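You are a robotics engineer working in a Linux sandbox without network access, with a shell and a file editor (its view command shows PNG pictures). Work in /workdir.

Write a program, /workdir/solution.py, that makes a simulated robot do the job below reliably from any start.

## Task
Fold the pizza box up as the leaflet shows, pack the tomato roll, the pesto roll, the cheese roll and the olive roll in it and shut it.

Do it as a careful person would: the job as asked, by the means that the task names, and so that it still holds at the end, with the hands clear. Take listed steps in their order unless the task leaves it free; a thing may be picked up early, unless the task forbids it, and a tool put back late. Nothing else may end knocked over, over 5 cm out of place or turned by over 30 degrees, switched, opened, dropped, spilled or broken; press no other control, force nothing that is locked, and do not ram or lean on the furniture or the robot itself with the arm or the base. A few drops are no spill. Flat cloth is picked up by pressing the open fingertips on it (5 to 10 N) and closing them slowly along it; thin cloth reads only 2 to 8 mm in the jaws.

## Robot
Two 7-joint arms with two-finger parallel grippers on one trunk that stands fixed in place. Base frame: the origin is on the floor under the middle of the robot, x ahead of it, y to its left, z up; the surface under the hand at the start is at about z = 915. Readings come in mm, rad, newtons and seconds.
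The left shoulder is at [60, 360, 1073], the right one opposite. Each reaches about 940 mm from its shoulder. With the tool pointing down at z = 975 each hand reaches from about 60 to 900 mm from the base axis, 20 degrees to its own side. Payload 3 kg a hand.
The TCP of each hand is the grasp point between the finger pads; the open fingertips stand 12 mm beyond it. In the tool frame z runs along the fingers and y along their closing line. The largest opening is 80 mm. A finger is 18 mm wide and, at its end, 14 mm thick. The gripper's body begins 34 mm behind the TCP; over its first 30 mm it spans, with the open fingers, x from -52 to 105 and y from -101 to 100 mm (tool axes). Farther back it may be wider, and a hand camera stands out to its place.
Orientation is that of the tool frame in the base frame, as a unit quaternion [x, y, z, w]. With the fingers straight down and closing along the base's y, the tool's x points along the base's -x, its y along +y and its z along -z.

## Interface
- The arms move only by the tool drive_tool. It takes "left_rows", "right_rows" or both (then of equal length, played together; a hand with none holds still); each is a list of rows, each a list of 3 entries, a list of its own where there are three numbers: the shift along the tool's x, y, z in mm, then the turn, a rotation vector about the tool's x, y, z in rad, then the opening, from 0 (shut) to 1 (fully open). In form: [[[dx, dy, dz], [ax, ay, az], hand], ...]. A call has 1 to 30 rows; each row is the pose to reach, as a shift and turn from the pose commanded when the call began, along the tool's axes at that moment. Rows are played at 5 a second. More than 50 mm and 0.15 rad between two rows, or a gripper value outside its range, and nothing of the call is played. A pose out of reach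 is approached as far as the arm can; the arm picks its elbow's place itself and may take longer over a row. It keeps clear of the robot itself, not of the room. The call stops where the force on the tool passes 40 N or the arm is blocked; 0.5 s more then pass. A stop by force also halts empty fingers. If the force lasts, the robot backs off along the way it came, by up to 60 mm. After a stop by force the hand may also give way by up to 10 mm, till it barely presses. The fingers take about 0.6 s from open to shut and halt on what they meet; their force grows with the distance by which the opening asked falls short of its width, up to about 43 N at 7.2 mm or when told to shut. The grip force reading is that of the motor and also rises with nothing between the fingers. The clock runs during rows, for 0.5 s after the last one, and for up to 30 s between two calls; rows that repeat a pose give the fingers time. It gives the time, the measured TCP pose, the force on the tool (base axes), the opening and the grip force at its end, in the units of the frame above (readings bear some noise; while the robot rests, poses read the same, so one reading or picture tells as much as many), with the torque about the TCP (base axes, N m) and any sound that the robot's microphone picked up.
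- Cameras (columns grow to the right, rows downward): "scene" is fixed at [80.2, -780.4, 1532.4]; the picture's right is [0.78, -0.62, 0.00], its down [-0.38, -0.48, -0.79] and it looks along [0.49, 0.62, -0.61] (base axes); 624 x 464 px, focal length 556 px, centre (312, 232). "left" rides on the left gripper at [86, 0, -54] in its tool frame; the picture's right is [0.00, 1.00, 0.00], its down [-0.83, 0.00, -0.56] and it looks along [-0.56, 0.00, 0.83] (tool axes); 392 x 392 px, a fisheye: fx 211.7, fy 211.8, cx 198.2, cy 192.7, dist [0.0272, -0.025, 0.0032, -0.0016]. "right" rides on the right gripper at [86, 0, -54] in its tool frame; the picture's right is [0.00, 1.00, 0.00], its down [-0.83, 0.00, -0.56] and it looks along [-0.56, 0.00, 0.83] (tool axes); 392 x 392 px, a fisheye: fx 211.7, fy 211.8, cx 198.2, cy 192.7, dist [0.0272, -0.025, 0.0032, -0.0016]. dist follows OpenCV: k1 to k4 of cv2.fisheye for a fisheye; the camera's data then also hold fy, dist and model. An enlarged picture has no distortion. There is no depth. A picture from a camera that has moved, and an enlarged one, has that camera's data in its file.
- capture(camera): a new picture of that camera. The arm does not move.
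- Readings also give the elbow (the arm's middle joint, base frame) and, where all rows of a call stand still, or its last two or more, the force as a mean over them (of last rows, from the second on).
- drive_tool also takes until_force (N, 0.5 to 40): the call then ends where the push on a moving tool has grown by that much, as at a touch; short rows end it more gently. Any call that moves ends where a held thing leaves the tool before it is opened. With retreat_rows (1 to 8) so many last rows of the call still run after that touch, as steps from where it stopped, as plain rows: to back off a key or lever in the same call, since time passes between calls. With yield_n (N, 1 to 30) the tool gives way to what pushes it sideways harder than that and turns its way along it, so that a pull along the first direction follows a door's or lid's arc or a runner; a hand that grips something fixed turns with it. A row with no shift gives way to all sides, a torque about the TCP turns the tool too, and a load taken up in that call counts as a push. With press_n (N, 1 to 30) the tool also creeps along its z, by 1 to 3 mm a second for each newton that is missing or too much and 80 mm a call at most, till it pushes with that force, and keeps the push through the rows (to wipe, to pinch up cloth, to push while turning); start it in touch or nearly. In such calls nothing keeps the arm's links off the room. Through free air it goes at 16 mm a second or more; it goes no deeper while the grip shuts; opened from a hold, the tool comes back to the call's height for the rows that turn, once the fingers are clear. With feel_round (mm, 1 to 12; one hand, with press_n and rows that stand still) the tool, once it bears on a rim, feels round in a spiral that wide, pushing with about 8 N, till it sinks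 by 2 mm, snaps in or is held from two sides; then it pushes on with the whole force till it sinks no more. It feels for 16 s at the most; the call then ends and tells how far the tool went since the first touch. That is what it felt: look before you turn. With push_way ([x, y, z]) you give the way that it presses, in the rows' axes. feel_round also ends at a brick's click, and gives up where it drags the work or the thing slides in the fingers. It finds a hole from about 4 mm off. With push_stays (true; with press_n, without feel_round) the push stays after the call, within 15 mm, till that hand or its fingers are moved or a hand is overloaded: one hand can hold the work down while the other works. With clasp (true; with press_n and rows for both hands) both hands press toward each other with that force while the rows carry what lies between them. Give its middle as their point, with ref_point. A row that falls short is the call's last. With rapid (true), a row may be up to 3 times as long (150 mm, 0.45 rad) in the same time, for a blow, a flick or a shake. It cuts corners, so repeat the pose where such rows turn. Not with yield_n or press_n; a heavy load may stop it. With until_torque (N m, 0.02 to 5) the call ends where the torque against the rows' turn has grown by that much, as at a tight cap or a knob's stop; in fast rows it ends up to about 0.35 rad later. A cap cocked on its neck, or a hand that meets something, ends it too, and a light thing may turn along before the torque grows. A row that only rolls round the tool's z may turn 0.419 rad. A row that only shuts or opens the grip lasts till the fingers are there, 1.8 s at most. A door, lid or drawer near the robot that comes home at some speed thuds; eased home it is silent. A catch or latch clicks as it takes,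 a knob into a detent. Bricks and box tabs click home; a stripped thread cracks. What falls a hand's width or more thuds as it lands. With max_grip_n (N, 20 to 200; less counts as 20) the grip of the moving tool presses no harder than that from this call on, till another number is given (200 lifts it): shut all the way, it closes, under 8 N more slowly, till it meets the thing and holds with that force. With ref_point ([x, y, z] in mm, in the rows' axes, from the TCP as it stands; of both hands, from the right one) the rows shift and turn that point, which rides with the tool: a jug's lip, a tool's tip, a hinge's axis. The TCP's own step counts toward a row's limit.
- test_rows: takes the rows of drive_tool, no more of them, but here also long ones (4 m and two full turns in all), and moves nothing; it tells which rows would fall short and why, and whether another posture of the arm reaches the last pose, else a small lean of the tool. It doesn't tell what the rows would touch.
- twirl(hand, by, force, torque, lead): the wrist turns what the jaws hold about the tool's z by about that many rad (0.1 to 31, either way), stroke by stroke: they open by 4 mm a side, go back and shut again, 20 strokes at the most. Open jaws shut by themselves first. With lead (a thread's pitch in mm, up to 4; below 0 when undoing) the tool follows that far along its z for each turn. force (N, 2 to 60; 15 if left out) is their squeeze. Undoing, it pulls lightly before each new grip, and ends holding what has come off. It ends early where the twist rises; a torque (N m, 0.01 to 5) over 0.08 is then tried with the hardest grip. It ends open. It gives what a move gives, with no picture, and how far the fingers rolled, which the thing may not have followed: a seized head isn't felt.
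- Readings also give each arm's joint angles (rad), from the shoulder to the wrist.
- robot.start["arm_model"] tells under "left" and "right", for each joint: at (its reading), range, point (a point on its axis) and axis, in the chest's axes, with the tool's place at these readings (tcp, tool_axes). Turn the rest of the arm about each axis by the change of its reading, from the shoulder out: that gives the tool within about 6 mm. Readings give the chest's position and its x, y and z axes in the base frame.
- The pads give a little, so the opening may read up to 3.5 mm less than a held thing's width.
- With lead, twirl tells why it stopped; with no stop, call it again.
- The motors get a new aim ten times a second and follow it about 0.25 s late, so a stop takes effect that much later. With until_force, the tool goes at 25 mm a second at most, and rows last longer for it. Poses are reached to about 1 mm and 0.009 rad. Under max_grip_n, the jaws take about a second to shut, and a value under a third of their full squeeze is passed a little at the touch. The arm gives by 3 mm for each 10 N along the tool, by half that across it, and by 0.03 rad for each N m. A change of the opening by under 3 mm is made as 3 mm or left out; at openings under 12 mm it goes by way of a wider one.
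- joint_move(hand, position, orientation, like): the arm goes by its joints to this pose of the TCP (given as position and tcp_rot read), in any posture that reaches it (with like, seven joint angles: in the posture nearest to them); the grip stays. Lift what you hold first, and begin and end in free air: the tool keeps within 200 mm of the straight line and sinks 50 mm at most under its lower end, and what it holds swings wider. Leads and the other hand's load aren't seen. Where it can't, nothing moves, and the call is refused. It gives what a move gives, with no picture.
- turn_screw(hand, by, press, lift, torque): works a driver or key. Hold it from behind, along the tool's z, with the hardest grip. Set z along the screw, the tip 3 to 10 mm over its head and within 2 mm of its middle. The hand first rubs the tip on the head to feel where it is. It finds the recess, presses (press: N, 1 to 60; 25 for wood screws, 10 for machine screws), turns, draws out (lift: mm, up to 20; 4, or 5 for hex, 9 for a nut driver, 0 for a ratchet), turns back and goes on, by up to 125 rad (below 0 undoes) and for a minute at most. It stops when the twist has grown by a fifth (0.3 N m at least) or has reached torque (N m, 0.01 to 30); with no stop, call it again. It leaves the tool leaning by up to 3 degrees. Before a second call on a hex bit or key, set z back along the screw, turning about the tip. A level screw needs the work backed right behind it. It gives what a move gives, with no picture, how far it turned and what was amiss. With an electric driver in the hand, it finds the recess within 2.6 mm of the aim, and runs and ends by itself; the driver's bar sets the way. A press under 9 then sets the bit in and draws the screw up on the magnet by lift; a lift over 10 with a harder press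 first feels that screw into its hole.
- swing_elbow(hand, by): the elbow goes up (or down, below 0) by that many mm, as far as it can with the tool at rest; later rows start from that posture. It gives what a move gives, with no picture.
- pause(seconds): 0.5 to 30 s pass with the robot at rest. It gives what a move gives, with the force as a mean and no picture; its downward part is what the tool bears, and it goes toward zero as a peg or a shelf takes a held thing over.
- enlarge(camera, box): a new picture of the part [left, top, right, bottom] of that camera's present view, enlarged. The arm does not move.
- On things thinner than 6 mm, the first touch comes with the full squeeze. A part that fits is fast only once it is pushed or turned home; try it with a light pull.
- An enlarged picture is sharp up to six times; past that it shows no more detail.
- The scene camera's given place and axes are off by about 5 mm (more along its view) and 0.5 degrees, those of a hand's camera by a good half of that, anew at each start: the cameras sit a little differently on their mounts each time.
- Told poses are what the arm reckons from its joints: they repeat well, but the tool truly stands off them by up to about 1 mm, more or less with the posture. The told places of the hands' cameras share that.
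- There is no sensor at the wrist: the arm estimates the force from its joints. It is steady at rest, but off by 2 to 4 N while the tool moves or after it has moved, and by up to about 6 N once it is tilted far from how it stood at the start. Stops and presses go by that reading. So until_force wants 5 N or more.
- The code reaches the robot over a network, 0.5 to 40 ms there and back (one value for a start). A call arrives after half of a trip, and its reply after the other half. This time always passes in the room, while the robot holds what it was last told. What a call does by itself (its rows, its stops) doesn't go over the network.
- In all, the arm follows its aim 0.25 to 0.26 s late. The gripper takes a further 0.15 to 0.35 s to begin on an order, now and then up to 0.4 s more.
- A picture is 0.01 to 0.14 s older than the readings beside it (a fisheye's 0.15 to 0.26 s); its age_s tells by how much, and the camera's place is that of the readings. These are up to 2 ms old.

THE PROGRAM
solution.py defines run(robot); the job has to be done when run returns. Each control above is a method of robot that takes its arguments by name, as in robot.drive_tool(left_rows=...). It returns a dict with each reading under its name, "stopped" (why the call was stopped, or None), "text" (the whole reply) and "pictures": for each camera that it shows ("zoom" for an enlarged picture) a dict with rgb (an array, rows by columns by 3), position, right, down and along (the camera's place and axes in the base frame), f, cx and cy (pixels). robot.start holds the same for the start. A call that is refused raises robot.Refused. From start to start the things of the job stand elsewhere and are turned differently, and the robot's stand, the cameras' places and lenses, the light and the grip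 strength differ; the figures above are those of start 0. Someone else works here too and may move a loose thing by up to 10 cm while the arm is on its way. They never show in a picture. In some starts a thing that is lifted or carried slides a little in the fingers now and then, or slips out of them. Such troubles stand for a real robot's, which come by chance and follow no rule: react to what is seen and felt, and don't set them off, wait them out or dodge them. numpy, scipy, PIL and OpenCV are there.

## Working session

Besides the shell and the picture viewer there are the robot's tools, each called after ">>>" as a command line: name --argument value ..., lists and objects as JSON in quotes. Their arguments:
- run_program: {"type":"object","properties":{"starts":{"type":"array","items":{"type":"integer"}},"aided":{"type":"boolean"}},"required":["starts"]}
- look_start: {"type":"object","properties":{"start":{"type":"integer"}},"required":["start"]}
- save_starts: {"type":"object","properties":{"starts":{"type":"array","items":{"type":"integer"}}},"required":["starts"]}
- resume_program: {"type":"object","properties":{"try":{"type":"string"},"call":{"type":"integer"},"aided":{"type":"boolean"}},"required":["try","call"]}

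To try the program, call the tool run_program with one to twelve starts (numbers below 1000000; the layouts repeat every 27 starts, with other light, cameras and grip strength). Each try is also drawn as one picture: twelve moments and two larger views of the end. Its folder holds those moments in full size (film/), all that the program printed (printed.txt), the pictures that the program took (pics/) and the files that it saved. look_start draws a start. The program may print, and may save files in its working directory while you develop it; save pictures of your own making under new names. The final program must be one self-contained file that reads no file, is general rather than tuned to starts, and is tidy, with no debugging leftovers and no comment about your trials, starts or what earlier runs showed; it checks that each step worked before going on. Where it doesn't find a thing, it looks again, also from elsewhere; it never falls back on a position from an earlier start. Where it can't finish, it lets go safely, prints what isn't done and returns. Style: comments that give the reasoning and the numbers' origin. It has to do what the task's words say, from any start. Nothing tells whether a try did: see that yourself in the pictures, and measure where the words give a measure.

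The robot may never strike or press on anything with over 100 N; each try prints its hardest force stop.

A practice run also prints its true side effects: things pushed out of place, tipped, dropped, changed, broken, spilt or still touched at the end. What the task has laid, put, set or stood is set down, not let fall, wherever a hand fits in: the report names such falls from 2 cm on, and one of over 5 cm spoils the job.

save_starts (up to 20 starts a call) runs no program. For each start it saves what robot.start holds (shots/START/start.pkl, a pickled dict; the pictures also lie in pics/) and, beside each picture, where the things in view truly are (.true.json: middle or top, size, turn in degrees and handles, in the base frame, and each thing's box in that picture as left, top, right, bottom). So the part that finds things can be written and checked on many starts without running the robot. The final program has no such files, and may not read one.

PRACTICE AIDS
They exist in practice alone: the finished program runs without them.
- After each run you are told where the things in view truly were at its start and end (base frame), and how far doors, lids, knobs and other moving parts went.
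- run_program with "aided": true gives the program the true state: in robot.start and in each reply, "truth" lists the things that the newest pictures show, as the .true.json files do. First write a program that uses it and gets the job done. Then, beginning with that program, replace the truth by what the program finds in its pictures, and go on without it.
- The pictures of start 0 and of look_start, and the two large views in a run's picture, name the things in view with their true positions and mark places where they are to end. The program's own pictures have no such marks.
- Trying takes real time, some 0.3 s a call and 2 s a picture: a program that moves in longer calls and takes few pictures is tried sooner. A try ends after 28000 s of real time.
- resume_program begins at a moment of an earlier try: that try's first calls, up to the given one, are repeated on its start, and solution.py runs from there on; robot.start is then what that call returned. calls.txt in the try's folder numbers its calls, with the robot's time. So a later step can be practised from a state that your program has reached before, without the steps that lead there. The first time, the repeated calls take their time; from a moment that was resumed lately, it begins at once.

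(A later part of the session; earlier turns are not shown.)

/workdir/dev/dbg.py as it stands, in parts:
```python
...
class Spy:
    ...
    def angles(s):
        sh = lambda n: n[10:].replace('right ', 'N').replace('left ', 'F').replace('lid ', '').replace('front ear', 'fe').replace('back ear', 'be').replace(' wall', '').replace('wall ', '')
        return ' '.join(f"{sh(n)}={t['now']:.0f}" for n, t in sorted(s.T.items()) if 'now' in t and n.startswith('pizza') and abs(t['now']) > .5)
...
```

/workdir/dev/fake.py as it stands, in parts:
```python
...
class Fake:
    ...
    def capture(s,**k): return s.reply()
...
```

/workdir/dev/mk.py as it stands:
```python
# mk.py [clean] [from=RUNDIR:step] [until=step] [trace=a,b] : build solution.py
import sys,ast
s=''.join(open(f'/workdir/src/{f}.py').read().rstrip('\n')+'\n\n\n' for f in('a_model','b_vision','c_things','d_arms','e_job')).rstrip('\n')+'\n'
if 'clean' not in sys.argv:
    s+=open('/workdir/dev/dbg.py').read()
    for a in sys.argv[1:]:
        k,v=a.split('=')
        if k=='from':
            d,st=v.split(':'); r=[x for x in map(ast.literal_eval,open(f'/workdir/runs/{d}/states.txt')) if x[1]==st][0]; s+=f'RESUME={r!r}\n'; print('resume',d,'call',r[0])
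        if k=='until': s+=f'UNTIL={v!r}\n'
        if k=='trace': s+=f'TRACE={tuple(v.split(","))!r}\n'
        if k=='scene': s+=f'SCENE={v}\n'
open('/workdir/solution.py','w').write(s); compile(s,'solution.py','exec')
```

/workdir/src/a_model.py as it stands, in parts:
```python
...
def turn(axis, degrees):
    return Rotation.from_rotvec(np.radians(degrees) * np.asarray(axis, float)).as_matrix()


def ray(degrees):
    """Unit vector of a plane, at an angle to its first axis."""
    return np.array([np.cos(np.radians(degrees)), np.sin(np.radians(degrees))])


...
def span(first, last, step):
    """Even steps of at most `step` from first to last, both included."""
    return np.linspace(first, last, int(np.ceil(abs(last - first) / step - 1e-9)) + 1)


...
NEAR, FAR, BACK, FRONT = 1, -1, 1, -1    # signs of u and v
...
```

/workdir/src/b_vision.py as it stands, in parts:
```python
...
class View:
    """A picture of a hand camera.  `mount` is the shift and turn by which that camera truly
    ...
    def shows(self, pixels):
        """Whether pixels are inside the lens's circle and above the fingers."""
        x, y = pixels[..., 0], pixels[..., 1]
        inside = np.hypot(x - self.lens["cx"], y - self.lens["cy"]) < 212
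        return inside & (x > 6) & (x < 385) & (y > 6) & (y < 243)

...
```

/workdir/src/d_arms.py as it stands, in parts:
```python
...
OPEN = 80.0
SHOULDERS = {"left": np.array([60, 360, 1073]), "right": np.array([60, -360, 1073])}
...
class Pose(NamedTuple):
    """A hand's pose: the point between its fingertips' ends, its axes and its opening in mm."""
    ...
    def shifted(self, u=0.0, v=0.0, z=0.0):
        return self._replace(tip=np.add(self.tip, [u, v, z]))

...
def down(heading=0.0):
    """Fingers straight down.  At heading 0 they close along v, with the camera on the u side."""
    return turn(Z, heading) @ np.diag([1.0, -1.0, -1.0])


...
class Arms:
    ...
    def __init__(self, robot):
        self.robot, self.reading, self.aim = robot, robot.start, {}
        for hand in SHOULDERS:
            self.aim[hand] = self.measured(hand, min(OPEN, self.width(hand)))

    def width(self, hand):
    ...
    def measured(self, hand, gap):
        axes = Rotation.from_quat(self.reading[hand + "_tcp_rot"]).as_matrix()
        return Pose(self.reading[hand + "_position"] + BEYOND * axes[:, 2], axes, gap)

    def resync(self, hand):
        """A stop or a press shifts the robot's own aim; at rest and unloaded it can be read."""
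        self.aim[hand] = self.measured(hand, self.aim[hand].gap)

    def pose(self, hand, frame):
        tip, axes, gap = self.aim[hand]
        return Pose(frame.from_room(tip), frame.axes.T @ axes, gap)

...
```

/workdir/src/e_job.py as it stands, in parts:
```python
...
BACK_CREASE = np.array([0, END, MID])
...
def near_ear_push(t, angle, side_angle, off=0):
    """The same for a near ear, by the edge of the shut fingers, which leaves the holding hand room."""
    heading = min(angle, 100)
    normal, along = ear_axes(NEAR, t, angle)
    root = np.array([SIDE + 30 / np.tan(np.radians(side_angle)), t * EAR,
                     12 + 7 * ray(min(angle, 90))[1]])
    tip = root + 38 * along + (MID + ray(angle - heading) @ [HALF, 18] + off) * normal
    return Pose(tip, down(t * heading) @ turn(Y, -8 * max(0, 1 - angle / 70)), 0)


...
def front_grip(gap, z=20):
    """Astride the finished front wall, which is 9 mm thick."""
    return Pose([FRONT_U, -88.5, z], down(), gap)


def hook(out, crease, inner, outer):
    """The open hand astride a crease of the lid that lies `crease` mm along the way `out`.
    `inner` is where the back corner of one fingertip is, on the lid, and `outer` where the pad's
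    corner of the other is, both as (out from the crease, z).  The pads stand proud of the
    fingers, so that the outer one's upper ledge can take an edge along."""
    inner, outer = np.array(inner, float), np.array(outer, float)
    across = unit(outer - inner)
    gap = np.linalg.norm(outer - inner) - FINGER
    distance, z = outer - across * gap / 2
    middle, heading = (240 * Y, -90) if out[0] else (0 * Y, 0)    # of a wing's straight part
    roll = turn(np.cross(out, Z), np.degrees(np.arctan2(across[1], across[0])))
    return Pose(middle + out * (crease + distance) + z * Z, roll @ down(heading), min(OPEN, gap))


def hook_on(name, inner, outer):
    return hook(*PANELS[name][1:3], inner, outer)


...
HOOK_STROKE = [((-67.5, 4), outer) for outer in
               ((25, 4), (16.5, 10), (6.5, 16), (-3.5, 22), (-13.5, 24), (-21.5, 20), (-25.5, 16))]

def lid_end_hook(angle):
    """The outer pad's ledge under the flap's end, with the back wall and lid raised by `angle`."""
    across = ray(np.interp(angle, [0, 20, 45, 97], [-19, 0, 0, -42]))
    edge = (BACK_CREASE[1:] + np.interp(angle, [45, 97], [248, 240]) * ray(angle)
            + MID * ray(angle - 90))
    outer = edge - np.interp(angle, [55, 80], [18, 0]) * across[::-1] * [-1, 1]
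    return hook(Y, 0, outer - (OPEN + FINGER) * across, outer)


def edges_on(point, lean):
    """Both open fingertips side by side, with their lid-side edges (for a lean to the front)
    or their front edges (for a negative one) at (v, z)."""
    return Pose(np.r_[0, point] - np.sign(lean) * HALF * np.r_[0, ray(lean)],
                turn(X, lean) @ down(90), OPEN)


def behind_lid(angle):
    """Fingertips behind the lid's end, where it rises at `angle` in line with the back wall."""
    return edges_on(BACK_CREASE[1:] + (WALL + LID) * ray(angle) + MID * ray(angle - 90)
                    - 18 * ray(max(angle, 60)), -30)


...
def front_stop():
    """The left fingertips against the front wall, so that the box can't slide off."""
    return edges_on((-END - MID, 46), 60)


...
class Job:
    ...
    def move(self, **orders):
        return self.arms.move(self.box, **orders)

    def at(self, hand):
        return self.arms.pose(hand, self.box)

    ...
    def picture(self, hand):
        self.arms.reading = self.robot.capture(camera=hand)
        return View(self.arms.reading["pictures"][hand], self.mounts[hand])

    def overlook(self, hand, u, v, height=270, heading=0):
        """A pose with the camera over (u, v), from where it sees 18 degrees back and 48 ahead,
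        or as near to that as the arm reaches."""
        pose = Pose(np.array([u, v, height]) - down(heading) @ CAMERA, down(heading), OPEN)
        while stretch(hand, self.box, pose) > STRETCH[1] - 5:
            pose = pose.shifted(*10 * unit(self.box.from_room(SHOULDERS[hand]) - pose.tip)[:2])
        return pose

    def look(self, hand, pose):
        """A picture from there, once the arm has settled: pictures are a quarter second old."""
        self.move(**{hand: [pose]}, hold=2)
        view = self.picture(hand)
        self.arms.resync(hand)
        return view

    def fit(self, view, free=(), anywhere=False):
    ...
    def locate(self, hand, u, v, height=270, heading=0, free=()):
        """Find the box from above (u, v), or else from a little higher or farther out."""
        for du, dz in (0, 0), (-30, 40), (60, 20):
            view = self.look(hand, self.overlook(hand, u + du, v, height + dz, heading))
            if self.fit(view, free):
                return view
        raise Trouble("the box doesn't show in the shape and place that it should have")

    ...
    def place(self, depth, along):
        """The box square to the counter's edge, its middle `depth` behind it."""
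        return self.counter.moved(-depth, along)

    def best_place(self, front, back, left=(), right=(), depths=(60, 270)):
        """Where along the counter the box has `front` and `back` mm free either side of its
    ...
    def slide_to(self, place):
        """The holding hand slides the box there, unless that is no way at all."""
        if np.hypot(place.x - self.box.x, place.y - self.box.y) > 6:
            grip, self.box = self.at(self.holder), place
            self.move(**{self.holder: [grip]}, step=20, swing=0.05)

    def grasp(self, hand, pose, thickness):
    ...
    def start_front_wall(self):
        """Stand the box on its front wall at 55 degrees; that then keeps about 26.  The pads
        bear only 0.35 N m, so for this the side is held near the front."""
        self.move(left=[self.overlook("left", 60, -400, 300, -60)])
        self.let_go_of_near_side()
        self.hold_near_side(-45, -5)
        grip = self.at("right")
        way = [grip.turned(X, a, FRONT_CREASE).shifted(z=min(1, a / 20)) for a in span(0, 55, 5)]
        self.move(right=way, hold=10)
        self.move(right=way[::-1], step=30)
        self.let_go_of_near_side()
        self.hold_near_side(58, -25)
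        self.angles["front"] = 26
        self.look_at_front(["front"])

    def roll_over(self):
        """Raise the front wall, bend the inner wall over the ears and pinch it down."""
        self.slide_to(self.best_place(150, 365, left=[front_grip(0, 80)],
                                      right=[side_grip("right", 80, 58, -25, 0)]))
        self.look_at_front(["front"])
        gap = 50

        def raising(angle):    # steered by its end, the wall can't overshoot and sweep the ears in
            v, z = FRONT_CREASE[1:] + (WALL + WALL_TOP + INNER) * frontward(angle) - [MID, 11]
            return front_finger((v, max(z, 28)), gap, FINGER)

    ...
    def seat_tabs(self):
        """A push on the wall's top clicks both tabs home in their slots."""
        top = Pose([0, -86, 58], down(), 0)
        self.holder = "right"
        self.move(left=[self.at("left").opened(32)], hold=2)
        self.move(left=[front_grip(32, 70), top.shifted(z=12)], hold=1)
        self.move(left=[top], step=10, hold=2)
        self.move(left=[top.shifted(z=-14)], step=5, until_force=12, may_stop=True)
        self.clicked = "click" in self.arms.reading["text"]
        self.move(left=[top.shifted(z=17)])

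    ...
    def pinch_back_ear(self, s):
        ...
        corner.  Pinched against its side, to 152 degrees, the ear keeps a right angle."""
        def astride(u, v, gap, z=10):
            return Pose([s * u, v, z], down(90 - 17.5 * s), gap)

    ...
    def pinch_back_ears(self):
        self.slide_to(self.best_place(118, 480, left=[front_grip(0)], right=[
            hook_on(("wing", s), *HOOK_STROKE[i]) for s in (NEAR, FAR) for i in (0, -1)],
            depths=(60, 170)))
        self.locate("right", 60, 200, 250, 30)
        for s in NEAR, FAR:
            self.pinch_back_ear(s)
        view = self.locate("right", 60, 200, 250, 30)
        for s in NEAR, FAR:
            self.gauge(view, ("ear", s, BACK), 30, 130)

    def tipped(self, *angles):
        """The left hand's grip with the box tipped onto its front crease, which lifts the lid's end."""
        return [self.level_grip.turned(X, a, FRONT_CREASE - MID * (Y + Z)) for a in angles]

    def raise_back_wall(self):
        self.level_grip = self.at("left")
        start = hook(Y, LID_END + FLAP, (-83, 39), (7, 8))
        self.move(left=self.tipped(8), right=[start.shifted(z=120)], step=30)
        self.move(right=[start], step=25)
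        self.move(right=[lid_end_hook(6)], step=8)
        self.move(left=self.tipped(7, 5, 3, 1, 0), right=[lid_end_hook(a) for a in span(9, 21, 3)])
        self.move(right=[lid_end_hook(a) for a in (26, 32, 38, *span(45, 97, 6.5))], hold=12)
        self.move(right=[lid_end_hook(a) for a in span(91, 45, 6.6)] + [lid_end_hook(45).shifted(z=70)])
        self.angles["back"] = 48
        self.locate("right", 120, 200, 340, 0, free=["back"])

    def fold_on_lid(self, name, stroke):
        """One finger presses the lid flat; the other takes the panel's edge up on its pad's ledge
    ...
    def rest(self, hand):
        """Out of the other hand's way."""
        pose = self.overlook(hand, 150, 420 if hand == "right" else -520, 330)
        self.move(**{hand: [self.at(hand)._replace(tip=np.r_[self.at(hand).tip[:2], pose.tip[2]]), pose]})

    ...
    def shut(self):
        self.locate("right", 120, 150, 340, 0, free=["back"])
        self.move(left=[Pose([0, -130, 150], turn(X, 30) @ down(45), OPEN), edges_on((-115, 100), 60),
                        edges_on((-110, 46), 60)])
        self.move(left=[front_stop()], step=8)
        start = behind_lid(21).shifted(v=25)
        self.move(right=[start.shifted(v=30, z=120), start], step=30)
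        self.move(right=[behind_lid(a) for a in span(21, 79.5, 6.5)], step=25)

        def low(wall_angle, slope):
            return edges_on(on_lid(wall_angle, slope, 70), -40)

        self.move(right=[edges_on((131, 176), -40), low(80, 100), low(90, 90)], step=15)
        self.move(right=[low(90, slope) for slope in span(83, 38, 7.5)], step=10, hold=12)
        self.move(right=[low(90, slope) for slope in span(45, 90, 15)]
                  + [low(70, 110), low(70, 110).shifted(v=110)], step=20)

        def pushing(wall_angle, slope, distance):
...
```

```bash
cd /workdir && python3 - <<'E'
s=open('src/e_job.py').read()
def rep(a,b):
    global s
    assert s.count(a)==1,(a,s.count(a)); s=s.replace(a,b)
rep("down(t * heading) @ turn(Y, -8 * max(0, 1 - angle / 70)), 0)","down(t * heading) @ turn(Y, -9), 0)")
rep('self.overlook("left", 60, -400, 300, -60)','self.overlook("left", 100, -480, 300, -60)')
rep('''        def astride(u, v, gap, z=10):
            return Pose([s * u, v, z], down(90 - 17.5 * s), gap)''','''        def astride(u, v, gap, z=12):    # leaning away from the other wrist
            return Pose([s * u, v, z], down(90 - 17.5 * s) @ turn(Y, -10), gap)''')
rep('left=[front_grip(0, 80)],','left=[front_grip(0, 80), WALL_PUSH.shifted(z=17)],')
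rep('''        top = Pose([0, -86, 58], down(), 0)
''','''        top = WALL_PUSH
''')
rep('''def hook(out, crease''','''WALL_PUSH = Pose([0, -86, 58], down(), 0)    # 5 mm over the front wall


def hook(out, crease''')
rep('''        self.slide_to(self.best_place(118, 480, left=[front_grip(0)], right=[
            hook_on(("wing", s), *HOOK_STROKE[i]) for s in (NEAR, FAR) for i in (0, -1)],
            depths=(60, 170)))
''','''        self.slide_to(self.best_place(118, 480, left=[front_grip(0)], right=hook_reach(("wing", FAR), 55),
                                      depths=(60, 170)))
''')
rep('''        self.level_grip = self.at("left")
        above = hook_on(name, (-47, 39), (43, 8))
        radius = np.linalg.norm((above.tip - BACK_CREASE)[1:])

        def lowering(angle):
            return Pose(np.r_[above.tip[0], BACK_CREASE[1:] + radius * ray(angle + 8)],
                        turn(X, min(15, angle / 2)) @ above.axes, OPEN)

        way = [lowering(a) for a in span(max(25, self.angles["back"] + 7), 15, 10)]
        self.move(left=self.tipped(10), right=[way[0].shifted(z=60), way[0]])
        self.move(right=way + [above], step=25)
''','''        start = max(25, self.angles["back"] + 7)
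        if self.slide_to(self.best_place(118, 480, left=[front_grip(0)], right=hook_reach(name, start),
                                         depths=(60, 170 if name == ("wing", FAR) else 250))):
            self.locate("right", 70, 240, 260, 20)
        self.level_grip = self.at("left")
        way = hook_approach(name, start)
        self.move(left=self.tipped(10), right=way[:2])
        self.move(right=way[1:], step=25)
''')
rep('''def lid_end_hook(angle):''','''def hook_approach(name, angle):
    """The hook's way down, on which its inner finger takes the lid along from that angle."""
    end = hook_on(name, (-47, 39), (43, 8))
    radius = np.linalg.norm((end.tip - BACK_CREASE)[1:])
    way = [Pose(np.r_[end.tip[0], BACK_CREASE[1:] + radius * ray(a + 8)],
                turn(X, min(15, a / 2)) @ end.axes, OPEN) for a in span(angle, 15, 10)]
    return [way[0].shifted(z=45), *way, end]


def hook_reach(name, angle):
    way = hook_approach(name, angle)
    return [way[0], way[-1], hook_on(name, *HOOK_STROKE[0]), hook_on(name, *HOOK_STROKE[-2])]


def lid_end_hook(angle):''')
rep('''        if np.hypot(place.x - self.box.x, place.y - self.box.y) > 6:
            grip, self.box = self.at(self.holder), place
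            self.move(**{self.holder: [grip]}, step=20, swing=0.05)
''','''        if np.hypot(place.x - self.box.x, place.y - self.box.y) < 9:
            return False
        grip, self.box = self.at(self.holder), place
        self.move(**{self.holder: [grip]}, step=20, swing=0.05)
        return True
''')
rep('''        pose = self.overlook(hand, 150, 420 if hand == "right" else -520, 330)
        self.move(**{hand: [self.at(hand)._replace(tip=np.r_[self.at(hand).tip[:2], pose.tip[2]]), pose]})''','''        self.move(**{hand: [self.overlook(hand, 150, 420 if hand == "right" else -520, 330)]})''')
rep('''        self.move(left=[Pose([0, -130, 150], turn(X, 30) @ down(45), OPEN), edges_on((-115, 100), 60),
                        edges_on((-110, 46), 60)])
        self.move(left=[front_stop()], step=8)
        start = behind_lid(21).shifted(v=25)
        self.move(right=[start.shifted(v=30, z=120), start], step=30)
''','''        start = behind_lid(21).shifted(v=25)
        self.move(left=[Pose([0, -130, 150], turn(X, 30) @ down(45), OPEN), edges_on((-115, 100), 60),
                        edges_on((-110, 46), 60)], right=[start.shifted(v=30, z=140), start])
        self.move(left=[front_stop()], step=8)
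''')
open('src/e_job.py','w').write(s)
E
nproc; for n in 0 1 2 3 4 5 6 7 8 9 10 11 12 13; do python3 dev/dry2.py $n > /tmp/d$n.txt 2>&1 & done; wait; for n in 0 1 2 3 4 5 6 7 8 9 10 11 12 13; do grep -v slide /tmp/d$n.txt | cut -c1-110; grep slide /tmp/d$n.txt | sed 's/slide//; s/180.\]/]/; s/depth//' | tr -s ' \n' ' '; echo; done
```

```text
2
start 0 (628.0, -220.0, 174.0) 435
   pinch_back_ear 1082 gap 21 L6R5 r: lim 0.85 j4 low 56 
   pinch_back_ear 1083 gap 18 L6R5 r: lim 0.88 j4 low 56 
   pinch_back_ear 1085 gap 21 L6R5 r: lim 0.88 j4 low 56 
   pinch_back_ear 1086 gap 35 L6R5 r: lim 0.85 j4 low 56 
   shut 1242 gap 32 L6R8 r: lim 0.84 j4 low 310 
   t 478
 [ 512. -218. ] 76 [ 525. -218. ] 90 [ 525. -216. ] 90 [ 525. -156. ] 90 [ 525. -156. ] 90 [ 525. -156. ] 90 [ 525. -156. ] 90 [ 525. -159. ] 90 
start 1 (725.0, -241.0, -167.0) 585
   start_far_side 914 gap 107 L8R5 l: ERR 23 lim 0.00 j6 low 67 
   set_near_side 957 gap 153 L4R2 l: ERR 56 lim 0.00 j6 low 67 
   pinch_back_ear 1082 gap 27 L6R5 r: lim 1.14 j4 low 56 
   pinch_back_ear 1083 gap 25 L6R5 r: lim 1.11 j4 low 56 
   pinch_back_ear 1085 gap 27 L6R5 r: lim 1.14 j4 low 56 
   fold_on_lid 1124 gap 113 L6R5 l: lim 1.22 j4 low 51 r: ERR 4 lim 0.01 j4 low 149 
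   shut 1242 gap -2 L6R8 r: lim 1.16 j4 low 310 
   t 480
 [ 662. -213. ] 76 _to 826 gap 153 L4R2 l: ERR 52 lim 0.00 j6 low 67 [ 675. -213. ] 90 [ 675. -197. ] 90 [645. -98. ] 60 [645. -98. ] 60 [675. -98. ] 90 [675. -98. ] 90 [665. -63. ] 80 
start 2 (720.0, -190.0, 178.0) 585
   pinch_back_ear 1082 gap 28 L6R5 r: lim 1.13 j4 low 56 
   pinch_back_ear 1083 gap 25 L6R5 r: lim 1.11 j4 low 56 
   pinch_back_ear 1085 gap 28 L6R5 r: lim 1.13 j4 low 56 
   fold_on_lid 1124 gap 113 L6R5 l: lim 1.20 j4 low 51 r: ERR 6 lim 0.01 j4 low 149 
   shut 1242 gap 31 L6R8 r: lim 1.18 j4 low 310 
   t 480
 [ 662. -193. ] 76 [ 675. -193. ] 90 [ 675. -192. ] 90 [645. -93. ] 60 [645. -93. ] 60 [675. -93. ] 90 [675. -93. ] 90 [645. -88. ] 60 
start 3 (621.0, -218.0, -170.0) 385
   pinch_back_ear 1082 gap 23 L6R5 r: lim 0.68 j4 low 56 
   pinch_back_ear 1083 gap 21 L6R5 r: lim 0.72 j4 low 56 
   pinch_back_ear 1085 gap 23 L6R5 r: lim 0.71 j4 low 56 
   shut 1242 gap 32 L6R8 r: lim 0.72 j4 low 310 
   t 482
 [ 462. -216. ] 76 [ 525. -216. ] 140 [ 495. -215. ] 110 [ 475. -139. ] 90 [ 475. -139. ] 90 [ 525. -139. ] 140 [ 475. -139. ] 90 [ 475. -142. ] 90 
start 4 (625.0, -111.0, -178.0) 435
   fold_ear 940 gap 17 L7R8 r: lim 0.13 j4 low 65 
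   pinch_back_ear 1083 gap 33 L6R5 r: lim 1.01 j4 low 56 
   shut 1242 gap 31 L6R8 r: lim 0.80 j4 low 310 
   t 478
 [ 512. -110. ] 76 [ 525. -110. ] 90 [ 525. -109. ] 90 [525. -41. ] 90 [525. -41. ] 90 [525. -41. ] 90 [525. -41. ] 90 [525. -44. ] 90 
start 5 (701.0, -186.0, 176.0) 535
   pinch_back_ear 1082 gap 30 L6R5 r: lim 1.22 j4 low 56 
   pinch_back_ear 1083 gap 27 L6R5 r: lim 1.24 j2 low 56 
   pinch_back_ear 1085 gap 30 L6R5 r: lim 1.26 j2 low 56 
   shut 1242 gap 31 L6R8 r: lim 1.10 j4 low 310 
   t 480
 [ 612. -189. ] 76 [ 625. -189. ] 90 [ 625. -189. ] 90 [605. -74. ] 70 [605. -74. ] 70 [625. -74. ] 90 [625. -74. ] 90 [625. -77. ] 90 
start 6 (534.0, -223.0, 176.0) 285
   pinch_back_ear 1082 gap 34 L6R5 r: lim 0.46 j4 low 56 
   pinch_back_ear 1083 gap 31 L6R5 r: lim 0.51 j4 low 56 
   pinch_back_ear 1085 gap 34 L6R5 r: lim 0.51 j4 low 56 
   shut 1242 gap 32 L6R8 r: lim 0.51 j4 low 310 
   t 487
 [ 362. -205. ] 76 [ 525. -205. ] 240 [ 495. -205. ] 210 [395. -90. ] 110 [395. -90. ] 110 [525. -90. ] 240 [375. -90. ] 90 [375. -93. ] 90 
start 7 (715.0, -87.0, 150.0) 535
   fold_ear 940 gap 7 L7R8 r: lim 0.44 j4 low 65 
   fold_ear 941 gap 32 L7R8 r: lim 0.46 j4 low 57 
   fold_ear 941 gap 32 L6R5 r: lim 0.81 j4 low 63 
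   pinch_back_ear 1082 gap 35 L6R5 r: lim 1.21 j4 low 56 
   pinch_back_ear 1083 gap 32 L6R5 r: lim 1.24 j2 low 56 
   pinch_back_ear 1085 gap 35 L6R5 r: lim 1.25 j2 low 56 
   shut 1242 gap 31 L6R8 r: lim 1.09 j4 low 310 
   t 479
 [612. -95. ] 76 [625. -95. ] 90 [625. -94. ] 90 [595. -41. ] 60 [595. -41. ] 60 [625. -41. ] 90 [625. -41. ] 90 [625. -44. ] 90 
start 8 (728.0, -338.0, -165.0) 585
   pinch_back_ear 1082 gap 15 L6R5 r: lim 1.22 j2 low 56 
   pinch_back_ear 1083 gap 13 L6R5 r: lim 1.21 j4 low 56 
   pinch_back_ear 1085 gap 15 L6R5 r: lim 1.22 j2 low 56 
   pinch_back_ear 1086 gap 29 L6R5 r: lim 1.17 j4 low 56 
   t 492
 [ 662. -334. ] 76 [ 655. -312. ] 70 [ 645. -240. ] 60 [ 645. -243. ] 60 [ 645. -243. ] 60 [ 675. -243. ] 90 [ 675. -243. ] 90 [ 645. -208. ] 60 
start 9 (701.0, -257.0, 153.0) 535
   pinch_back_ear 1082 gap 17 L6R5 r: lim 1.24 j4 low 56 
   pinch_back_ear 1083 gap 15 L6R5 r: lim 1.26 j2 low 56 
   pinch_back_ear 1085 gap 17 L6R5 r: lim 1.25 j4 low 56 
   pinch_back_ear 1086 gap 31 L6R5 r: lim 1.24 j4 low 56 
   t 486
 [ 612. -257. ] 76 [ 625. -257. ] 90 [ 625. -256. ] 90 [ 625. -203. ] 90 [ 625. -203. ] 90 [ 625. -203. ] 90 [ 625. -203. ] 90 [ 595. -161. ] 60 
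start 10 (630.0, -208.0, 163.0) 485
   pinch_back_ear 1082 gap 27 L6R5 r: lim 1.07 j4 low 56 
   pinch_back_ear 1083 gap 24 L6R5 r: lim 1.12 j4 low 56 
   pinch_back_ear 1085 gap 27 L6R5 r: lim 1.11 j4 low 56 
   shut 1242 gap 31 L6R8 r: lim 0.96 j4 low 310 
   t 479
 [ 562. -208. ] 76 [ 575. -208. ] 90 [ 575. -208. ] 90 [ 575. -101. ] 90 [ 575. -101. ] 90 [ 575. -101. ] 90 [ 575. -101. ] 90 [ 575. -104. ] 90 
start 11 (604.0, -180.0, -166.0) 385
   shut 1242 gap 31 L6R8 r: lim 0.67 j4 low 310 
   t 482
 [ 462. -136. ] 76 [ 505. -136. ] 120 [ 485. -128. ] 100 [475. -21. ] 90 [475. -21. ] 90 [505. -7. ] 120 [475. -7. ] 90 [475. -9. ] 90 
start 12 (674.0, -289.0, 157.0) 535
   pinch_back_ear 1082 gap 18 L6R5 r: lim 1.24 j4 low 56 
   pinch_back_ear 1083 gap 15 L6R5 r: lim 1.26 j2 low 56 
   pinch_back_ear 1085 gap 17 L6R5 r: lim 1.26 j4 low 56 
   pinch_back_ear 1086 gap 32 L6R5 r: lim 1.24 j4 low 56 
   shut 1242 gap 31 L6R8 r: lim 1.04 j4 low 310 
   t 485
 [ 612. -289. ] 76 [ 625. -289. ] 90 [ 615. -265. ] 80 [ 625. -197. ] 90 [ 625. -197. ] 90 [ 625. -197. ] 90 [ 625. -197. ] 90 [ 595. -155. ] 60 
start 13 (720.0, -223.0, 165.0) 585
   start_far_side 914 gap 107 L8R5 l: ERR 35 lim 0.00 j6 low 79 
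   fold_ear 941 gap 23 L8R5 r: lim 0.76 j7 low 46 
   fold_ear 941 gap 32 L8R5 r: lim 0.76 j7 low 60 
   fold_ear 943 gap 25 L8R5 r: lim 0.77 j7 low 56 
   set_near_side 957 gap 182 L4R2 l: ERR 35 lim 0.00 j6 low 67 
   pinch_back_ear 1082 gap 26 L6R5 r: lim 1.15 j4 low 56 
   pinch_back_ear 1083 gap 23 L6R5 r: lim 1.13 j4 low 56 
   pinch_back_ear 1085 gap 26 L6R5 r: lim 1.15 j4 low 56 
   fold_on_lid 1124 gap 112 L6R5 l: lim 1.25 j4 low 51 r: ERR 1 lim 0.01 j4 low 149 
   shut 1242 gap 31 L6R8 r: lim 1.18 j4 low 310 
   t 480
 [ 662. -219. ] 76 [ 675. -219. ] 90 [ 675. -196. ] 90 [ 645. -112. ] 60 [ 645. -112. ] 60 [ 675. -112. ] 90 [ 675. -112. ] 90 [645. -85. ] 60 
```

```bash
cd /workdir && python3 dev/mk.py
```

```text
(no output)
```

>>> run_program --starts '[0,1,6,7]' --aided true

```text
start 0: the program ran to its end; ended at 2 s after 5 calls; force stops 0; side effects: none; picture: runs/045_start0/film.png
truly, at the start (base frame, mm): pizza box middle [628.0, -220.0, 916.0], turned 174.0 degrees; tomato roll middle [637.0, 67.0, 929.0], turned -88.0 degrees; pizza box inside top [627.0, -221.0, 918.0], turned 174.0 degrees; pesto roll middle [634.0, 151.0, 929.0], turned -18.0 degrees; cheese roll middle [553.0, 64.0, 929.0], turned 52.0 degrees; olive roll middle [550.0, 147.0, 929.0], turned 122.0 degrees; pizza box right back ear middle [505.0, -322.0, 916.0], turned to 0.0 degrees (shut 90.0, open 0.0); pizza box right side middle [518.0, -207.0, 916.0], turned to 0.0 degrees (shut 90.0, open 0.0); pizza box back wall middle [615.0, -335.0, 916.0], turned to -0.0 degrees (shut 90.0, open 0.0); pizza box right lid wing middle [502.0, -437.0, 916.0], turned to 0.0 degrees (shut 90.0, open 0.0); pizza box lid middle [603.0, -444.0, 916.0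], turned to 0.0 degrees (shut 90.0, open 0.0); pizza box right front ear middle [531.0, -91.0, 916.0], turned to -0.0 degrees (shut 90.0, open 0.0); pizza box left back ear middle [725.0, -346.0, 916.0], turned to 0.0 degrees (shut 90.0, open 0.0); pizza box front wall middle [640.0, -104.0, 916.0], turned to -0.0 degrees (shut 90.0, open 0.0); pizza box left side middle [738.0, -232.0, 916.0], turned to 0.0 degrees (shut 90.0, open 0.0); kitchen scale tare button middle [726.0, 277.0, 934.0], slid to -0.0 (shut 0.0, open 2.0)
truly, at the end (base frame, mm): pizza box middle [628.0, -220.0, 916.0], turned 174.0 degrees; tomato roll middle [637.0, 67.0, 929.0], turned -88.0 degrees; pizza box inside top [627.0, -221.0, 918.0], turned 174.0 degrees; pesto roll middle [634.0, 151.0, 929.0], turned -18.0 degrees; cheese roll middle [553.0, 64.0, 929.0], turned 52.0 degrees; olive roll middle [550.0, 147.0, 929.0], turned 122.0 degrees; pizza box back wall middle [615.0, -335.0, 916.0], turned to -0.0 degrees (shut 90.0, open 0.0); pizza box left side middle [738.0, -232.0, 916.0], turned to 0.0 degrees (shut 90.0, open 0.0); pizza box left back ear middle [725.0, -346.0, 916.0], turned to 0.0 degrees (shut 90.0, open 0.0); pizza box right side middle [518.0, -207.0, 916.0], turned to 0.0 degrees (shut 90.0, open 0.0); pizza box right back ear middle [505.0, -322.0, 916.0], turned to 0.0 degrees (shut 90.0, open 0.0); pizza box front wall middle [640.0, -104.0, 916.0], turned to -0.0 degrees (shut 90.0, open 0.0); pizza box lid middle [603.0, -444.0, 916.0], turned to 0.0 degrees (shut 90.0, open 0.0); pizza box left front ear middle [750.0, -115.0, 916.0], turned to -0.0 degrees (shut 90.0, open 0.0); pizza box wall top middle [643.0, -77.0, 916.0], turned to -0.0 degrees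 (shut 90.0, open 0.0); pizza box left lid wing middle [702.0, -459.0, 916.0], turned to 0.0 degrees (shut 90.0, open 0.0)
truly, parts that move: pizza box right back ear turns from 90 (shut) to 0 (open) degrees: 0 at the start, 0 to 0 on the way, 0 at the end; pizza box right side turns from 90 (shut) to 0 (open) degrees: 0 at the start, 0 to 0 on the way, 0 at the end; pizza box back wall turns from 90 (shut) to 0 (open) degrees: -0 at the start, -0 to -0 on the way, -0 at the end; pizza box right lid wing turns from 90 (shut) to 0 (open) degrees: 0 at the start, 0 to 0 on the way, 0 at the end; pizza box lid turns from 90 (shut) to 0 (open) degrees: 0 at the start, 0 to 0 on the way, 0 at the end; pizza box right front ear turns from 90 (shut) to 0 (open) degrees: -0 at the start, -0 to -0 on the way, -0 at the end; pizza box left back ear turns from 90 (shut) to 0 (open) degrees: 0 at the start, 0 to 0 on the way, 0 at the end; pizza box front wall turns from 90 (shut) to 0 (open) degrees: -0 at the start, -0 to -0 on the way, -0 at the end
FAILED survey KeyError('right_tcp_rot')

start 1: the program ran to its end; ended at 3 s after 5 calls; force stops 0; side effects: none; picture: runs/045_start1/film.png
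truly, at the start (base frame, mm): pizza box middle [725.0, -241.0, 916.0], turned -167.0 degrees; tomato roll middle [766.0, 122.0, 929.0], turned -95.0 degrees; pizza box inside top [725.0, -242.0, 918.0], turned -167.0 degrees; pesto roll middle [774.0, 206.0, 929.0], turned -25.0 degrees; cheese roll middle [682.0, 130.0, 929.0], turned 45.0 degrees; olive roll middle [690.0, 213.0, 929.0], turned 115.0 degrees; pizza box right front ear middle [591.0, -152.0, 916.0], turned to -0.0 degrees (shut 90.0, open 0.0); pizza box right side middle [617.0, -266.0, 916.0], turned to 0.0 degrees (shut 90.0, open 0.0); small baking tin middle [728.0, 168.0, 920.0], turned -95.0 degrees; pizza box front wall middle [699.0, -128.0, 916.0], turned to -0.0 degrees (shut 90.0, open 0.0); pizza box wall top middle [692.0, -101.0, 916.0], turned to -0.0 degrees (shut 90.0, open 0.0); pizza box inner wall middle [686.0, -75.0, 916.0], turned to 0.0 degrees (shut 90.0, open 0.0); pizza box right back ear middle [644.0, -378.0, 916.0], turned to 0.0 degrees (shut 90.0, open 0.0); toaster browning dial middle [877.0, 110.0, 953.0], turned to 100.0 degrees (shut 0.0, open 250.0); pizza box left front ear middle [806.0, -101.0, 916.0], turned to -0.0 degrees (shut 90.0, open 0.0); pizza box back wall middle [751.0, -353.0, 916.0], turned to -0.0 degrees (shut 90.0, open 0.0)
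truly, at the end (base frame, mm): pizza box middle [725.0, -241.0, 916.0], turned -167.0 degrees; tomato roll middle [766.0, 122.0, 929.0], turned -95.0 degrees; pizza box inside top [725.0, -242.0, 918.0], turned -167.0 degrees; pesto roll middle [774.0, 206.0, 929.0], turned -25.0 degrees; cheese roll middle [682.0, 130.0, 929.0], turned 45.0 degrees; olive roll middle [690.0, 213.0, 929.0], turned 115.0 degrees; pizza box back wall middle [751.0, -353.0, 916.0], turned to -0.0 degrees (shut 90.0, open 0.0); pizza box left side middle [833.0, -216.0, 916.0], turned to 0.0 degrees (shut 90.0, open 0.0); pizza box left back ear middle [859.0, -328.0, 916.0], turned to 0.0 degrees (shut 90.0, open 0.0); pizza box right side middle [617.0, -266.0, 916.0], turned to 0.0 degrees (shut 90.0, open 0.0); pizza box right back ear middle [644.0, -378.0, 916.0], turned to 0.0 degrees (shut 90.0, open 0.0); pizza box front wall middle [699.0, -128.0, 916.0], turned to -0.0 degrees (shut 90.0, open 0.0); pizza box lid middle [776.0, -461.0, 916.0], turned to 0.0 degrees (shut 90.0, open 0.0); pizza box wall top middle [692.0, -101.0, 916.0], turned to -0.0 degrees (shut 90.0, open 0.0); pizza box left front ear middle [806.0, -101.0, 916.0], turned to -0.0 degrees (shut 90.0, open 0.0); pizza box left lid wing middle [875.0, -441.0, 916.0], turned to 0.0 degrees (shut 90.0, open 0.0)
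truly, parts that move: pizza box right front ear turns from 90 (shut) to 0 (open) degrees: -0 at the start, -0 to -0 on the way, -0 at the end; pizza box right side turns from 90 (shut) to 0 (open) degrees: 0 at the start, 0 to 0 on the way, 0 at the end; pizza box front wall turns from 90 (shut) to 0 (open) degrees: -0 at the start, -0 to -0 on the way, -0 at the end; pizza box wall top turns from 90 (shut) to 0 (open) degrees: -0 at the start, -0 to -0 on the way, -0 at the end; pizza box inner wall turns from 90 (shut) to 0 (open) degrees: 0 at the start, 0 to 0 on the way, 0 at the end; pizza box right back ear turns from 90 (shut) to 0 (open) degrees: 0 at the start, 0 to 0 on the way, 0 at the end; toaster browning dial turns from 0 (shut) to 250 (open) degrees: 100 at the start, 100 to 100 on the way, 100 at the end; pizza box left front ear turns from 90 (shut) to 0 (open) degrees: -0 at the start, -0 to -0 on the way, -0 at the end
FAILED survey KeyError('right_tcp_rot')

start 6: the program ran to its end; ended at 3 s after 5 calls; force stops 0; side effects: none; picture: runs/045_start6/film.png
truly, at the start (base frame, mm): pizza box middle [534.0, -223.0, 916.0], turned 176.0 degrees; tomato roll middle [368.0, 130.0, 929.0], turned -180.0 degrees; pizza box inside top [534.0, -224.0, 918.0], turned 176.0 degrees; pesto roll middle [452.0, 131.0, 929.0], turned -110.0 degrees; cheese roll middle [368.0, 214.0, 929.0], turned -40.0 degrees; olive roll middle [452.0, 215.0, 929.0], turned 30.0 degrees; toaster lever middle [686.0, 90.0, 1041.0], slid to -0.0 (shut 0.0, open 76.0); pizza box front wall middle [542.0, -107.0, 916.0], turned to -0.0 degrees (shut 90.0, open 0.0); pizza box left front ear middle [653.0, -114.0, 916.0], turned to -0.0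 degrees (shut 90.0, open 0.0); pizza box wall top middle [544.0, -80.0, 916.0], turned to -0.0 degrees (shut 90.0, open 0.0); pizza box left side middle [644.0, -231.0, 916.0], turned to 0.0 degrees (shut 90.0, open 0.0); pizza box inner wall middle [547.0, -53.0, 916.0], turned to 0.0 degrees (shut 90.0, open 0.0); kitchen scale tare button middle [576.0, 227.0, 934.0], slid to -0.0 (shut 0.0, open 2.0); toaster cancel button middle [580.0, 120.0, 953.0], slid to -0.0 (shut 0.0, open 2.0); kitchen scale middle [660.0, 285.0, 924.0], turned -88.0 degrees; toaster middle [717.0, 90.0, 1010.0], turned -90.0 degrees
truly, at the end (base frame, mm): pizza box middle [534.0, -223.0, 916.0], turned 176.0 degrees; tomato roll middle [368.0, 130.0, 929.0], turned -180.0 degrees; pizza box inside top [534.0, -224.0, 918.0], turned 176.0 degrees; pesto roll middle [452.0, 131.0, 929.0], turned -110.0 degrees; cheese roll middle [368.0, 214.0, 929.0], turned -40.0 degrees; olive roll middle [452.0, 215.0, 929.0], turned 30.0 degrees; pizza box back wall middle [525.0, -338.0, 916.0], turned to -0.0 degrees (shut 90.0, open 0.0); toaster lever middle [686.0, 90.0, 1041.0], slid to -0.0 (shut 0.0, open 76.0); pizza box left side middle [644.0, -231.0, 916.0], turned to 0.0 degrees (shut 90.0, open 0.0); pizza box left back ear middle [635.0, -346.0, 916.0], turned to 0.0 degrees (shut 90.0, open 0.0); kitchen scale tare button middle [576.0, 227.0, 934.0], slid to -0.0 (shut 0.0, open 2.0); pizza box right side middle [423.0, -214.0, 916.0], turned to 0.0 degrees (shut 90.0, open 0.0); pizza box right back ear middle [415.0, -329.0, 916.0], turned to 0.0 degrees (shut 90.0, open 0.0); toaster cancel button middle [580.0, 120.0, 953.0], slid to -0.0 (shut 0.0, open 2.0); pizza box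 front wall middle [542.0, -107.0, 916.0], turned to -0.0 degrees (shut 90.0, open 0.0); kitchen scale middle [660.0, 285.0, 924.0], turned -88.0 degrees
truly, parts that move: toaster lever slides from 0 (shut) to 76 (open) mm: -0 at the start, -0 to -0 on the way, -0 at the end; pizza box front wall turns from 90 (shut) to 0 (open) degrees: -0 at the start, -0 to -0 on the way, -0 at the end; pizza box left front ear turns from 90 (shut) to 0 (open) degrees: -0 at the start, -0 to -0 on the way, -0 at the end; pizza box wall top turns from 90 (shut) to 0 (open) degrees: -0 at the start, -0 to -0 on the way, -0 at the end; pizza box left side turns from 90 (shut) to 0 (open) degrees: 0 at the start, 0 to 0 on the way, 0 at the end; pizza box inner wall turns from 90 (shut) to 0 (open) degrees: 0 at the start, 0 to 0 on the way, 0 at the end; kitchen scale tare button slides from 0 (shut) to 2 (open) mm: -0 at the start, -0 to -0 on the way, -0 at the end; toaster cancel button slides from 0 (shut) to 2 (open) mm: -0 at the start, -0 to -0 on the way, -0 at the end
FAILED survey KeyError('right_tcp_rot')

start 7: the program ran to its end; ended at 3 s after 5 calls; force stops 0; side effects: none; picture: runs/045_start7/film.png
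truly, at the start (base frame, mm): pizza box middle [715.0, -87.0, 916.0], turned 150.0 degrees; tomato roll middle [666.0, 263.0, 929.0], turned 92.0 degrees; pizza box inside top [714.0, -88.0, 918.0], turned 150.0 degrees; pesto roll middle [670.0, 179.0, 929.0], turned 162.0 degrees; cheese roll middle [750.0, 267.0, 929.0], turned -128.0 degrees; olive roll middle [754.0, 183.0, 929.0], turned -58.0 degrees; pizza box right back ear middle [562.0, -132.0, 916.0], turned to 0.0 degrees (shut 90.0, open 0.0); pizza box right lid wing middle [514.0, -237.0, 916.0], turned to 0.0 degrees (shut 90.0, open 0.0); pizza box back wall middle [658.0, -187.0, 916.0], turned to -0.0 degrees (shut 90.0, open 0.0); pizza box right side middle [618.0, -32.0, 916.0], turned to 0.0 degrees (shut 90.0, open 0.0); pizza box lid middle [603.0, -284.0, 916.0], turned to 0.0 degrees (shut 90.0, open 0.0); pizza box lid flap middle [551.0, -376.0, 916.0], turned to 0.0 degrees (shut 90.0, open 0.0); pizza box left back ear middle [754.0, -241.0, 916.0], turned to 0.0 degrees (shut 90.0, open 0.0); pizza box left lid wing middle [689.0, -336.0, 916.0], turned to 0.0 degrees (shut 90.0, open 0.0); pizza box right front ear middle [676.0, 70.0, 916.0], turned to -0.0 degrees (shut 90.0, open 0.0); small baking tin middle [710.0, 223.0, 920.0], turned 92.0 degrees
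truly, at the end (base frame, mm): pizza box middle [715.0, -87.0, 916.0], turned 150.0 degrees; tomato roll middle [666.0, 263.0, 929.0], turned 92.0 degrees; pizza box inside top [714.0, -88.0, 918.0], turned 150.0 degrees; pesto roll middle [670.0, 179.0, 929.0], turned 162.0 degrees; cheese roll middle [750.0, 267.0, 929.0], turned -128.0 degrees; olive roll middle [754.0, 183.0, 929.0], turned -58.0 degrees; pizza box back wall middle [658.0, -187.0, 916.0], turned to -0.0 degrees (shut 90.0, open 0.0); pizza box left side middle [811.0, -141.0, 916.0], turned to 0.0 degrees (shut 90.0, open 0.0); pizza box left back ear middle [754.0, -241.0, 916.0], turned to 0.0 degrees (shut 90.0, open 0.0); pizza box right side middle [618.0, -32.0, 916.0], turned to 0.0 degrees (shut 90.0, open 0.0); pizza box right back ear middle [562.0, -132.0, 916.0], turned to 0.0 degrees (shut 90.0, open 0.0); pizza box front wall middle [772.0, 14.0, 916.0], turned to -0.0 degrees (shut 90.0, open 0.0); pizza box lid middle [603.0, -284.0, 916.0], turned to 0.0 degrees (shut 90.0, open 0.0); pizza box left front ear middle [869.0, -39.0, 916.0], turned to -0.0 degrees (shut 90.0, open 0.0); pizza box wall top middle [785.0, 38.0, 916.0], turned to -0.0 degrees (shut 90.0, open 0.0); pizza box left lid wing middle [689.0, -336.0, 916.0], turned to 0.0 degrees (shut 90.0, open 0.0)
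truly, parts that move: pizza box right back ear turns from 90 (shut) to 0 (open) degrees: 0 at the start, 0 to 0 on the way, 0 at the end; pizza box right lid wing turns from 90 (shut) to 0 (open) degrees: 0 at the start, 0 to 0 on the way, 0 at the end; pizza box back wall turns from 90 (shut) to 0 (open) degrees: -0 at the start, -0 to -0 on the way, -0 at the end; pizza box right side turns from 90 (shut) to 0 (open) degrees: 0 at the start, 0 to 0 on the way, 0 at the end; pizza box lid turns from 90 (shut) to 0 (open) degrees: 0 at the start, 0 to 0 on the way, 0 at the end; pizza box lid flap turns from 90 (shut) to 0 (open) degrees: 0 at the start, 0 to 0 on the way, 0 at the end; pizza box left back ear turns from 90 (shut) to 0 (open) degrees: 0 at the start, 0 to 0 on the way, 0 at the end; pizza box left lid wing turns from 90 (shut) to 0 (open) degrees: 0 at the start, 0 to 0 on the way, 0 at the end
FAILED survey KeyError('right_tcp_rot')
```

```bash
cd /workdir && python3 - <<'E'
s=open('src/e_job.py').read()
def rep(a,b):
    global s
    assert s.count(a)==1,(a,s.count(a)); s=s.replace(a,b)
rep('''        self.arms.reading = self.robot.capture(camera=hand)
        return View(self.arms.reading["pictures"][hand], self.mounts[hand])''','''        return View(self.robot.capture(camera=hand)["pictures"][hand], self.mounts[hand])''')
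rep('''        view = self.picture(hand)
        self.arms.resync(hand)
        return view
''','''        self.arms.settle(hand)
        return self.picture(hand)
''')
open('src/e_job.py','w').write(s)
s=open('src/d_arms.py').read()
rep('''    def resync(self, hand):
        """A stop or a press shifts the robot's own aim; at rest and unloaded it can be read."""
        self.aim[hand] = self.measured(hand, self.aim[hand].gap)
''','''    def settle(self, hand):
        """A press shifts the robot's own aim; with the hand at rest in free air that shows."""
        tip = self.measured(hand, 0).tip
        if np.linalg.norm(tip - self.aim[hand].tip) > 2:    # poses are reached to about 1 mm
            self.aim[hand] = self.aim[hand]._replace(tip=tip)
''')
rep('''                for hand in SHOULDERS:
                    self.resync(hand)
''','''                self.aim = {hand: self.measured(hand, aim.gap) for hand, aim in self.aim.items()}
''')
open('src/d_arms.py','w').write(s)
E
python3 dev/mk.py; grep -h "stopped in" runs/0[34]*/log.txt | sed 's/.*stopped/stopped/' | sort | uniq | head -5
```

```text
stopped in row 10 (left hand): the force on the tool changed by as much as was asked; the  
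stopped in row 15 (right hand): the force on the tool passed its limit at 44 N (the readin 
stopped in row 2 (right hand): the force on the tool passed its limit at 42 N (the reading 
stopped in row 3 (left hand): the force on the tool changed by as much as was asked; the c ['heard: click, click']
stopped in row 3 (left hand): the held thing left the tool; the commanded pose is now the  
```

>>> run_program --starts '[0]' --aided true

```text
start 0: the program ran to its end; ended at 265 s after 147 calls; force stops 0; side effects: pizza box front is still touched; pizza box inner is still touched; pizza box right side is still touched; picture: runs/046_start0/film.png
truly, at the start (base frame, mm): pizza box middle [628.0, -220.0, 916.0], turned 174.0 degrees; tomato roll middle [637.0, 67.0, 929.0], turned -88.0 degrees; pizza box inside top [627.0, -221.0, 918.0], turned 174.0 degrees; pesto roll middle [634.0, 151.0, 929.0], turned -18.0 degrees; cheese roll middle [553.0, 64.0, 929.0], turned 52.0 degrees; olive roll middle [550.0, 147.0, 929.0], turned 122.0 degrees; pizza box right back ear middle [505.0, -322.0, 916.0], turned to 0.0 degrees (shut 90.0, open 0.0); pizza box right side middle [518.0, -207.0, 916.0], turned to 0.0 degrees (shut 90.0, open 0.0); pizza box back wall middle [615.0, -335.0, 916.0], turned to -0.0 degrees (shut 90.0, open 0.0); pizza box right lid wing middle [502.0, -437.0, 916.0], turned to 0.0 degrees (shut 90.0, open 0.0); pizza box lid middle [603.0, -444.0, 916.0], turned to 0.0 degrees (shut 90.0, open 0.0); pizza box right front ear middle [531.0, -91.0, 916.0], turned to -0.0 degrees (shut 90.0, open 0.0); pizza box left back ear middle [725.0, -346.0, 916.0], turned to 0.0 degrees (shut 90.0, open 0.0); pizza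 box front wall middle [640.0, -104.0, 916.0], turned to -0.0 degrees (shut 90.0, open 0.0); pizza box left side middle [738.0, -232.0, 916.0], turned to 0.0 degrees (shut 90.0, open 0.0); kitchen scale tare button middle [726.0, 277.0, 934.0], slid to -0.0 (shut 0.0, open 2.0)
truly, at the end (base frame, mm): pizza box middle [525.0, -218.0, 917.0], turned 180.0 degrees; tomato roll middle [637.0, 67.0, 929.0], turned -88.0 degrees; pizza box inside top [525.0, -219.0, 918.0], turned 180.0 degrees; pesto roll middle [634.0, 151.0, 929.0], turned -18.0 degrees; cheese roll middle [553.0, 64.0, 929.0], turned 52.0 degrees; olive roll middle [550.0, 147.0, 929.0], turned 122.0 degrees; pizza box inner wall middle [526.0, -145.0, 943.0], turned to 51.9 degrees (shut 90.0, open 0.0); pizza box front wall middle [526.0, -126.0, 941.0], turned to 90.4 degrees (shut 90.0, open 0.0); pizza box wall top middle [526.0, -130.0, 964.0], turned to 96.5 degrees (shut 90.0, open 0.0); pizza box right back ear middle [463.0, -315.0, 940.0], turned to 69.4 degrees (shut 90.0, open 0.0); pizza box right side middle [439.0, -217.0, 941.0], turned to 89.9 degrees (shut 90.0, open 0.0); pizza box back wall middle [524.0, -333.0, 916.0], turned to 0.0 degrees (shut 90.0, open 0.0); pizza box left side middle [612.0, -218.0, 941.0], turned to 90.0 degrees (shut 90.0, open 0.0); pizza box left back ear middle [586.0, -316.0, 940.0], turned to 68.2 degrees (shut 90.0, open 0.0); dishwasher heat dry button middle [448.0, -317.0, 803.0], slid to -0.0 (shut 0.0, open 2.0); pizza box right lid wing middle [423.0, -446.0, 917.0], turned to 0.0 degrees (shut 90.0, open 0.0)
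truly, parts that move: pizza box right back ear turns from 90 (shut) to 0 (open) degrees: 0 at the start, 0 to 125.6 on the way, 69.4 at the end; pizza box right side turns from 90 (shut) to 0 (open) degrees: 0 at the start, -0.1 to 98.4 on the way, 89.9 at the end; pizza box back wall turns from 90 (shut) to 0 (open) degrees: -0 at the start, -2.6 to 6.7 on the way, 0 at the end; pizza box right lid wing turns from 90 (shut) to 0 (open) degrees: 0 at the start, -0.4 to 0.1 on the way, 0 at the end; pizza box lid turns from 90 (shut) to 0 (open) degrees: 0 at the start, -0.2 to 2.5 on the way, -0.1 at the end; pizza box right front ear turns from 90 (shut) to 0 (open) degrees: -0 at the start, -0 to 125.5 on the way, 90.1 at the end; pizza box left back ear turns from 90 (shut) to 0 (open) degrees: 0 at the start, -2.3 to 123.7 on the way, 68.2 at the end; pizza box front wall turns from 90 (shut) to 0 (open) degrees: -0 at the start, -0 to 90.6 on the way, 90.4 at the end
FAILED roll_over Trouble('stopped in row 12 (left hand): the held thing left the tool; the commanded pose is now the measured one')
```

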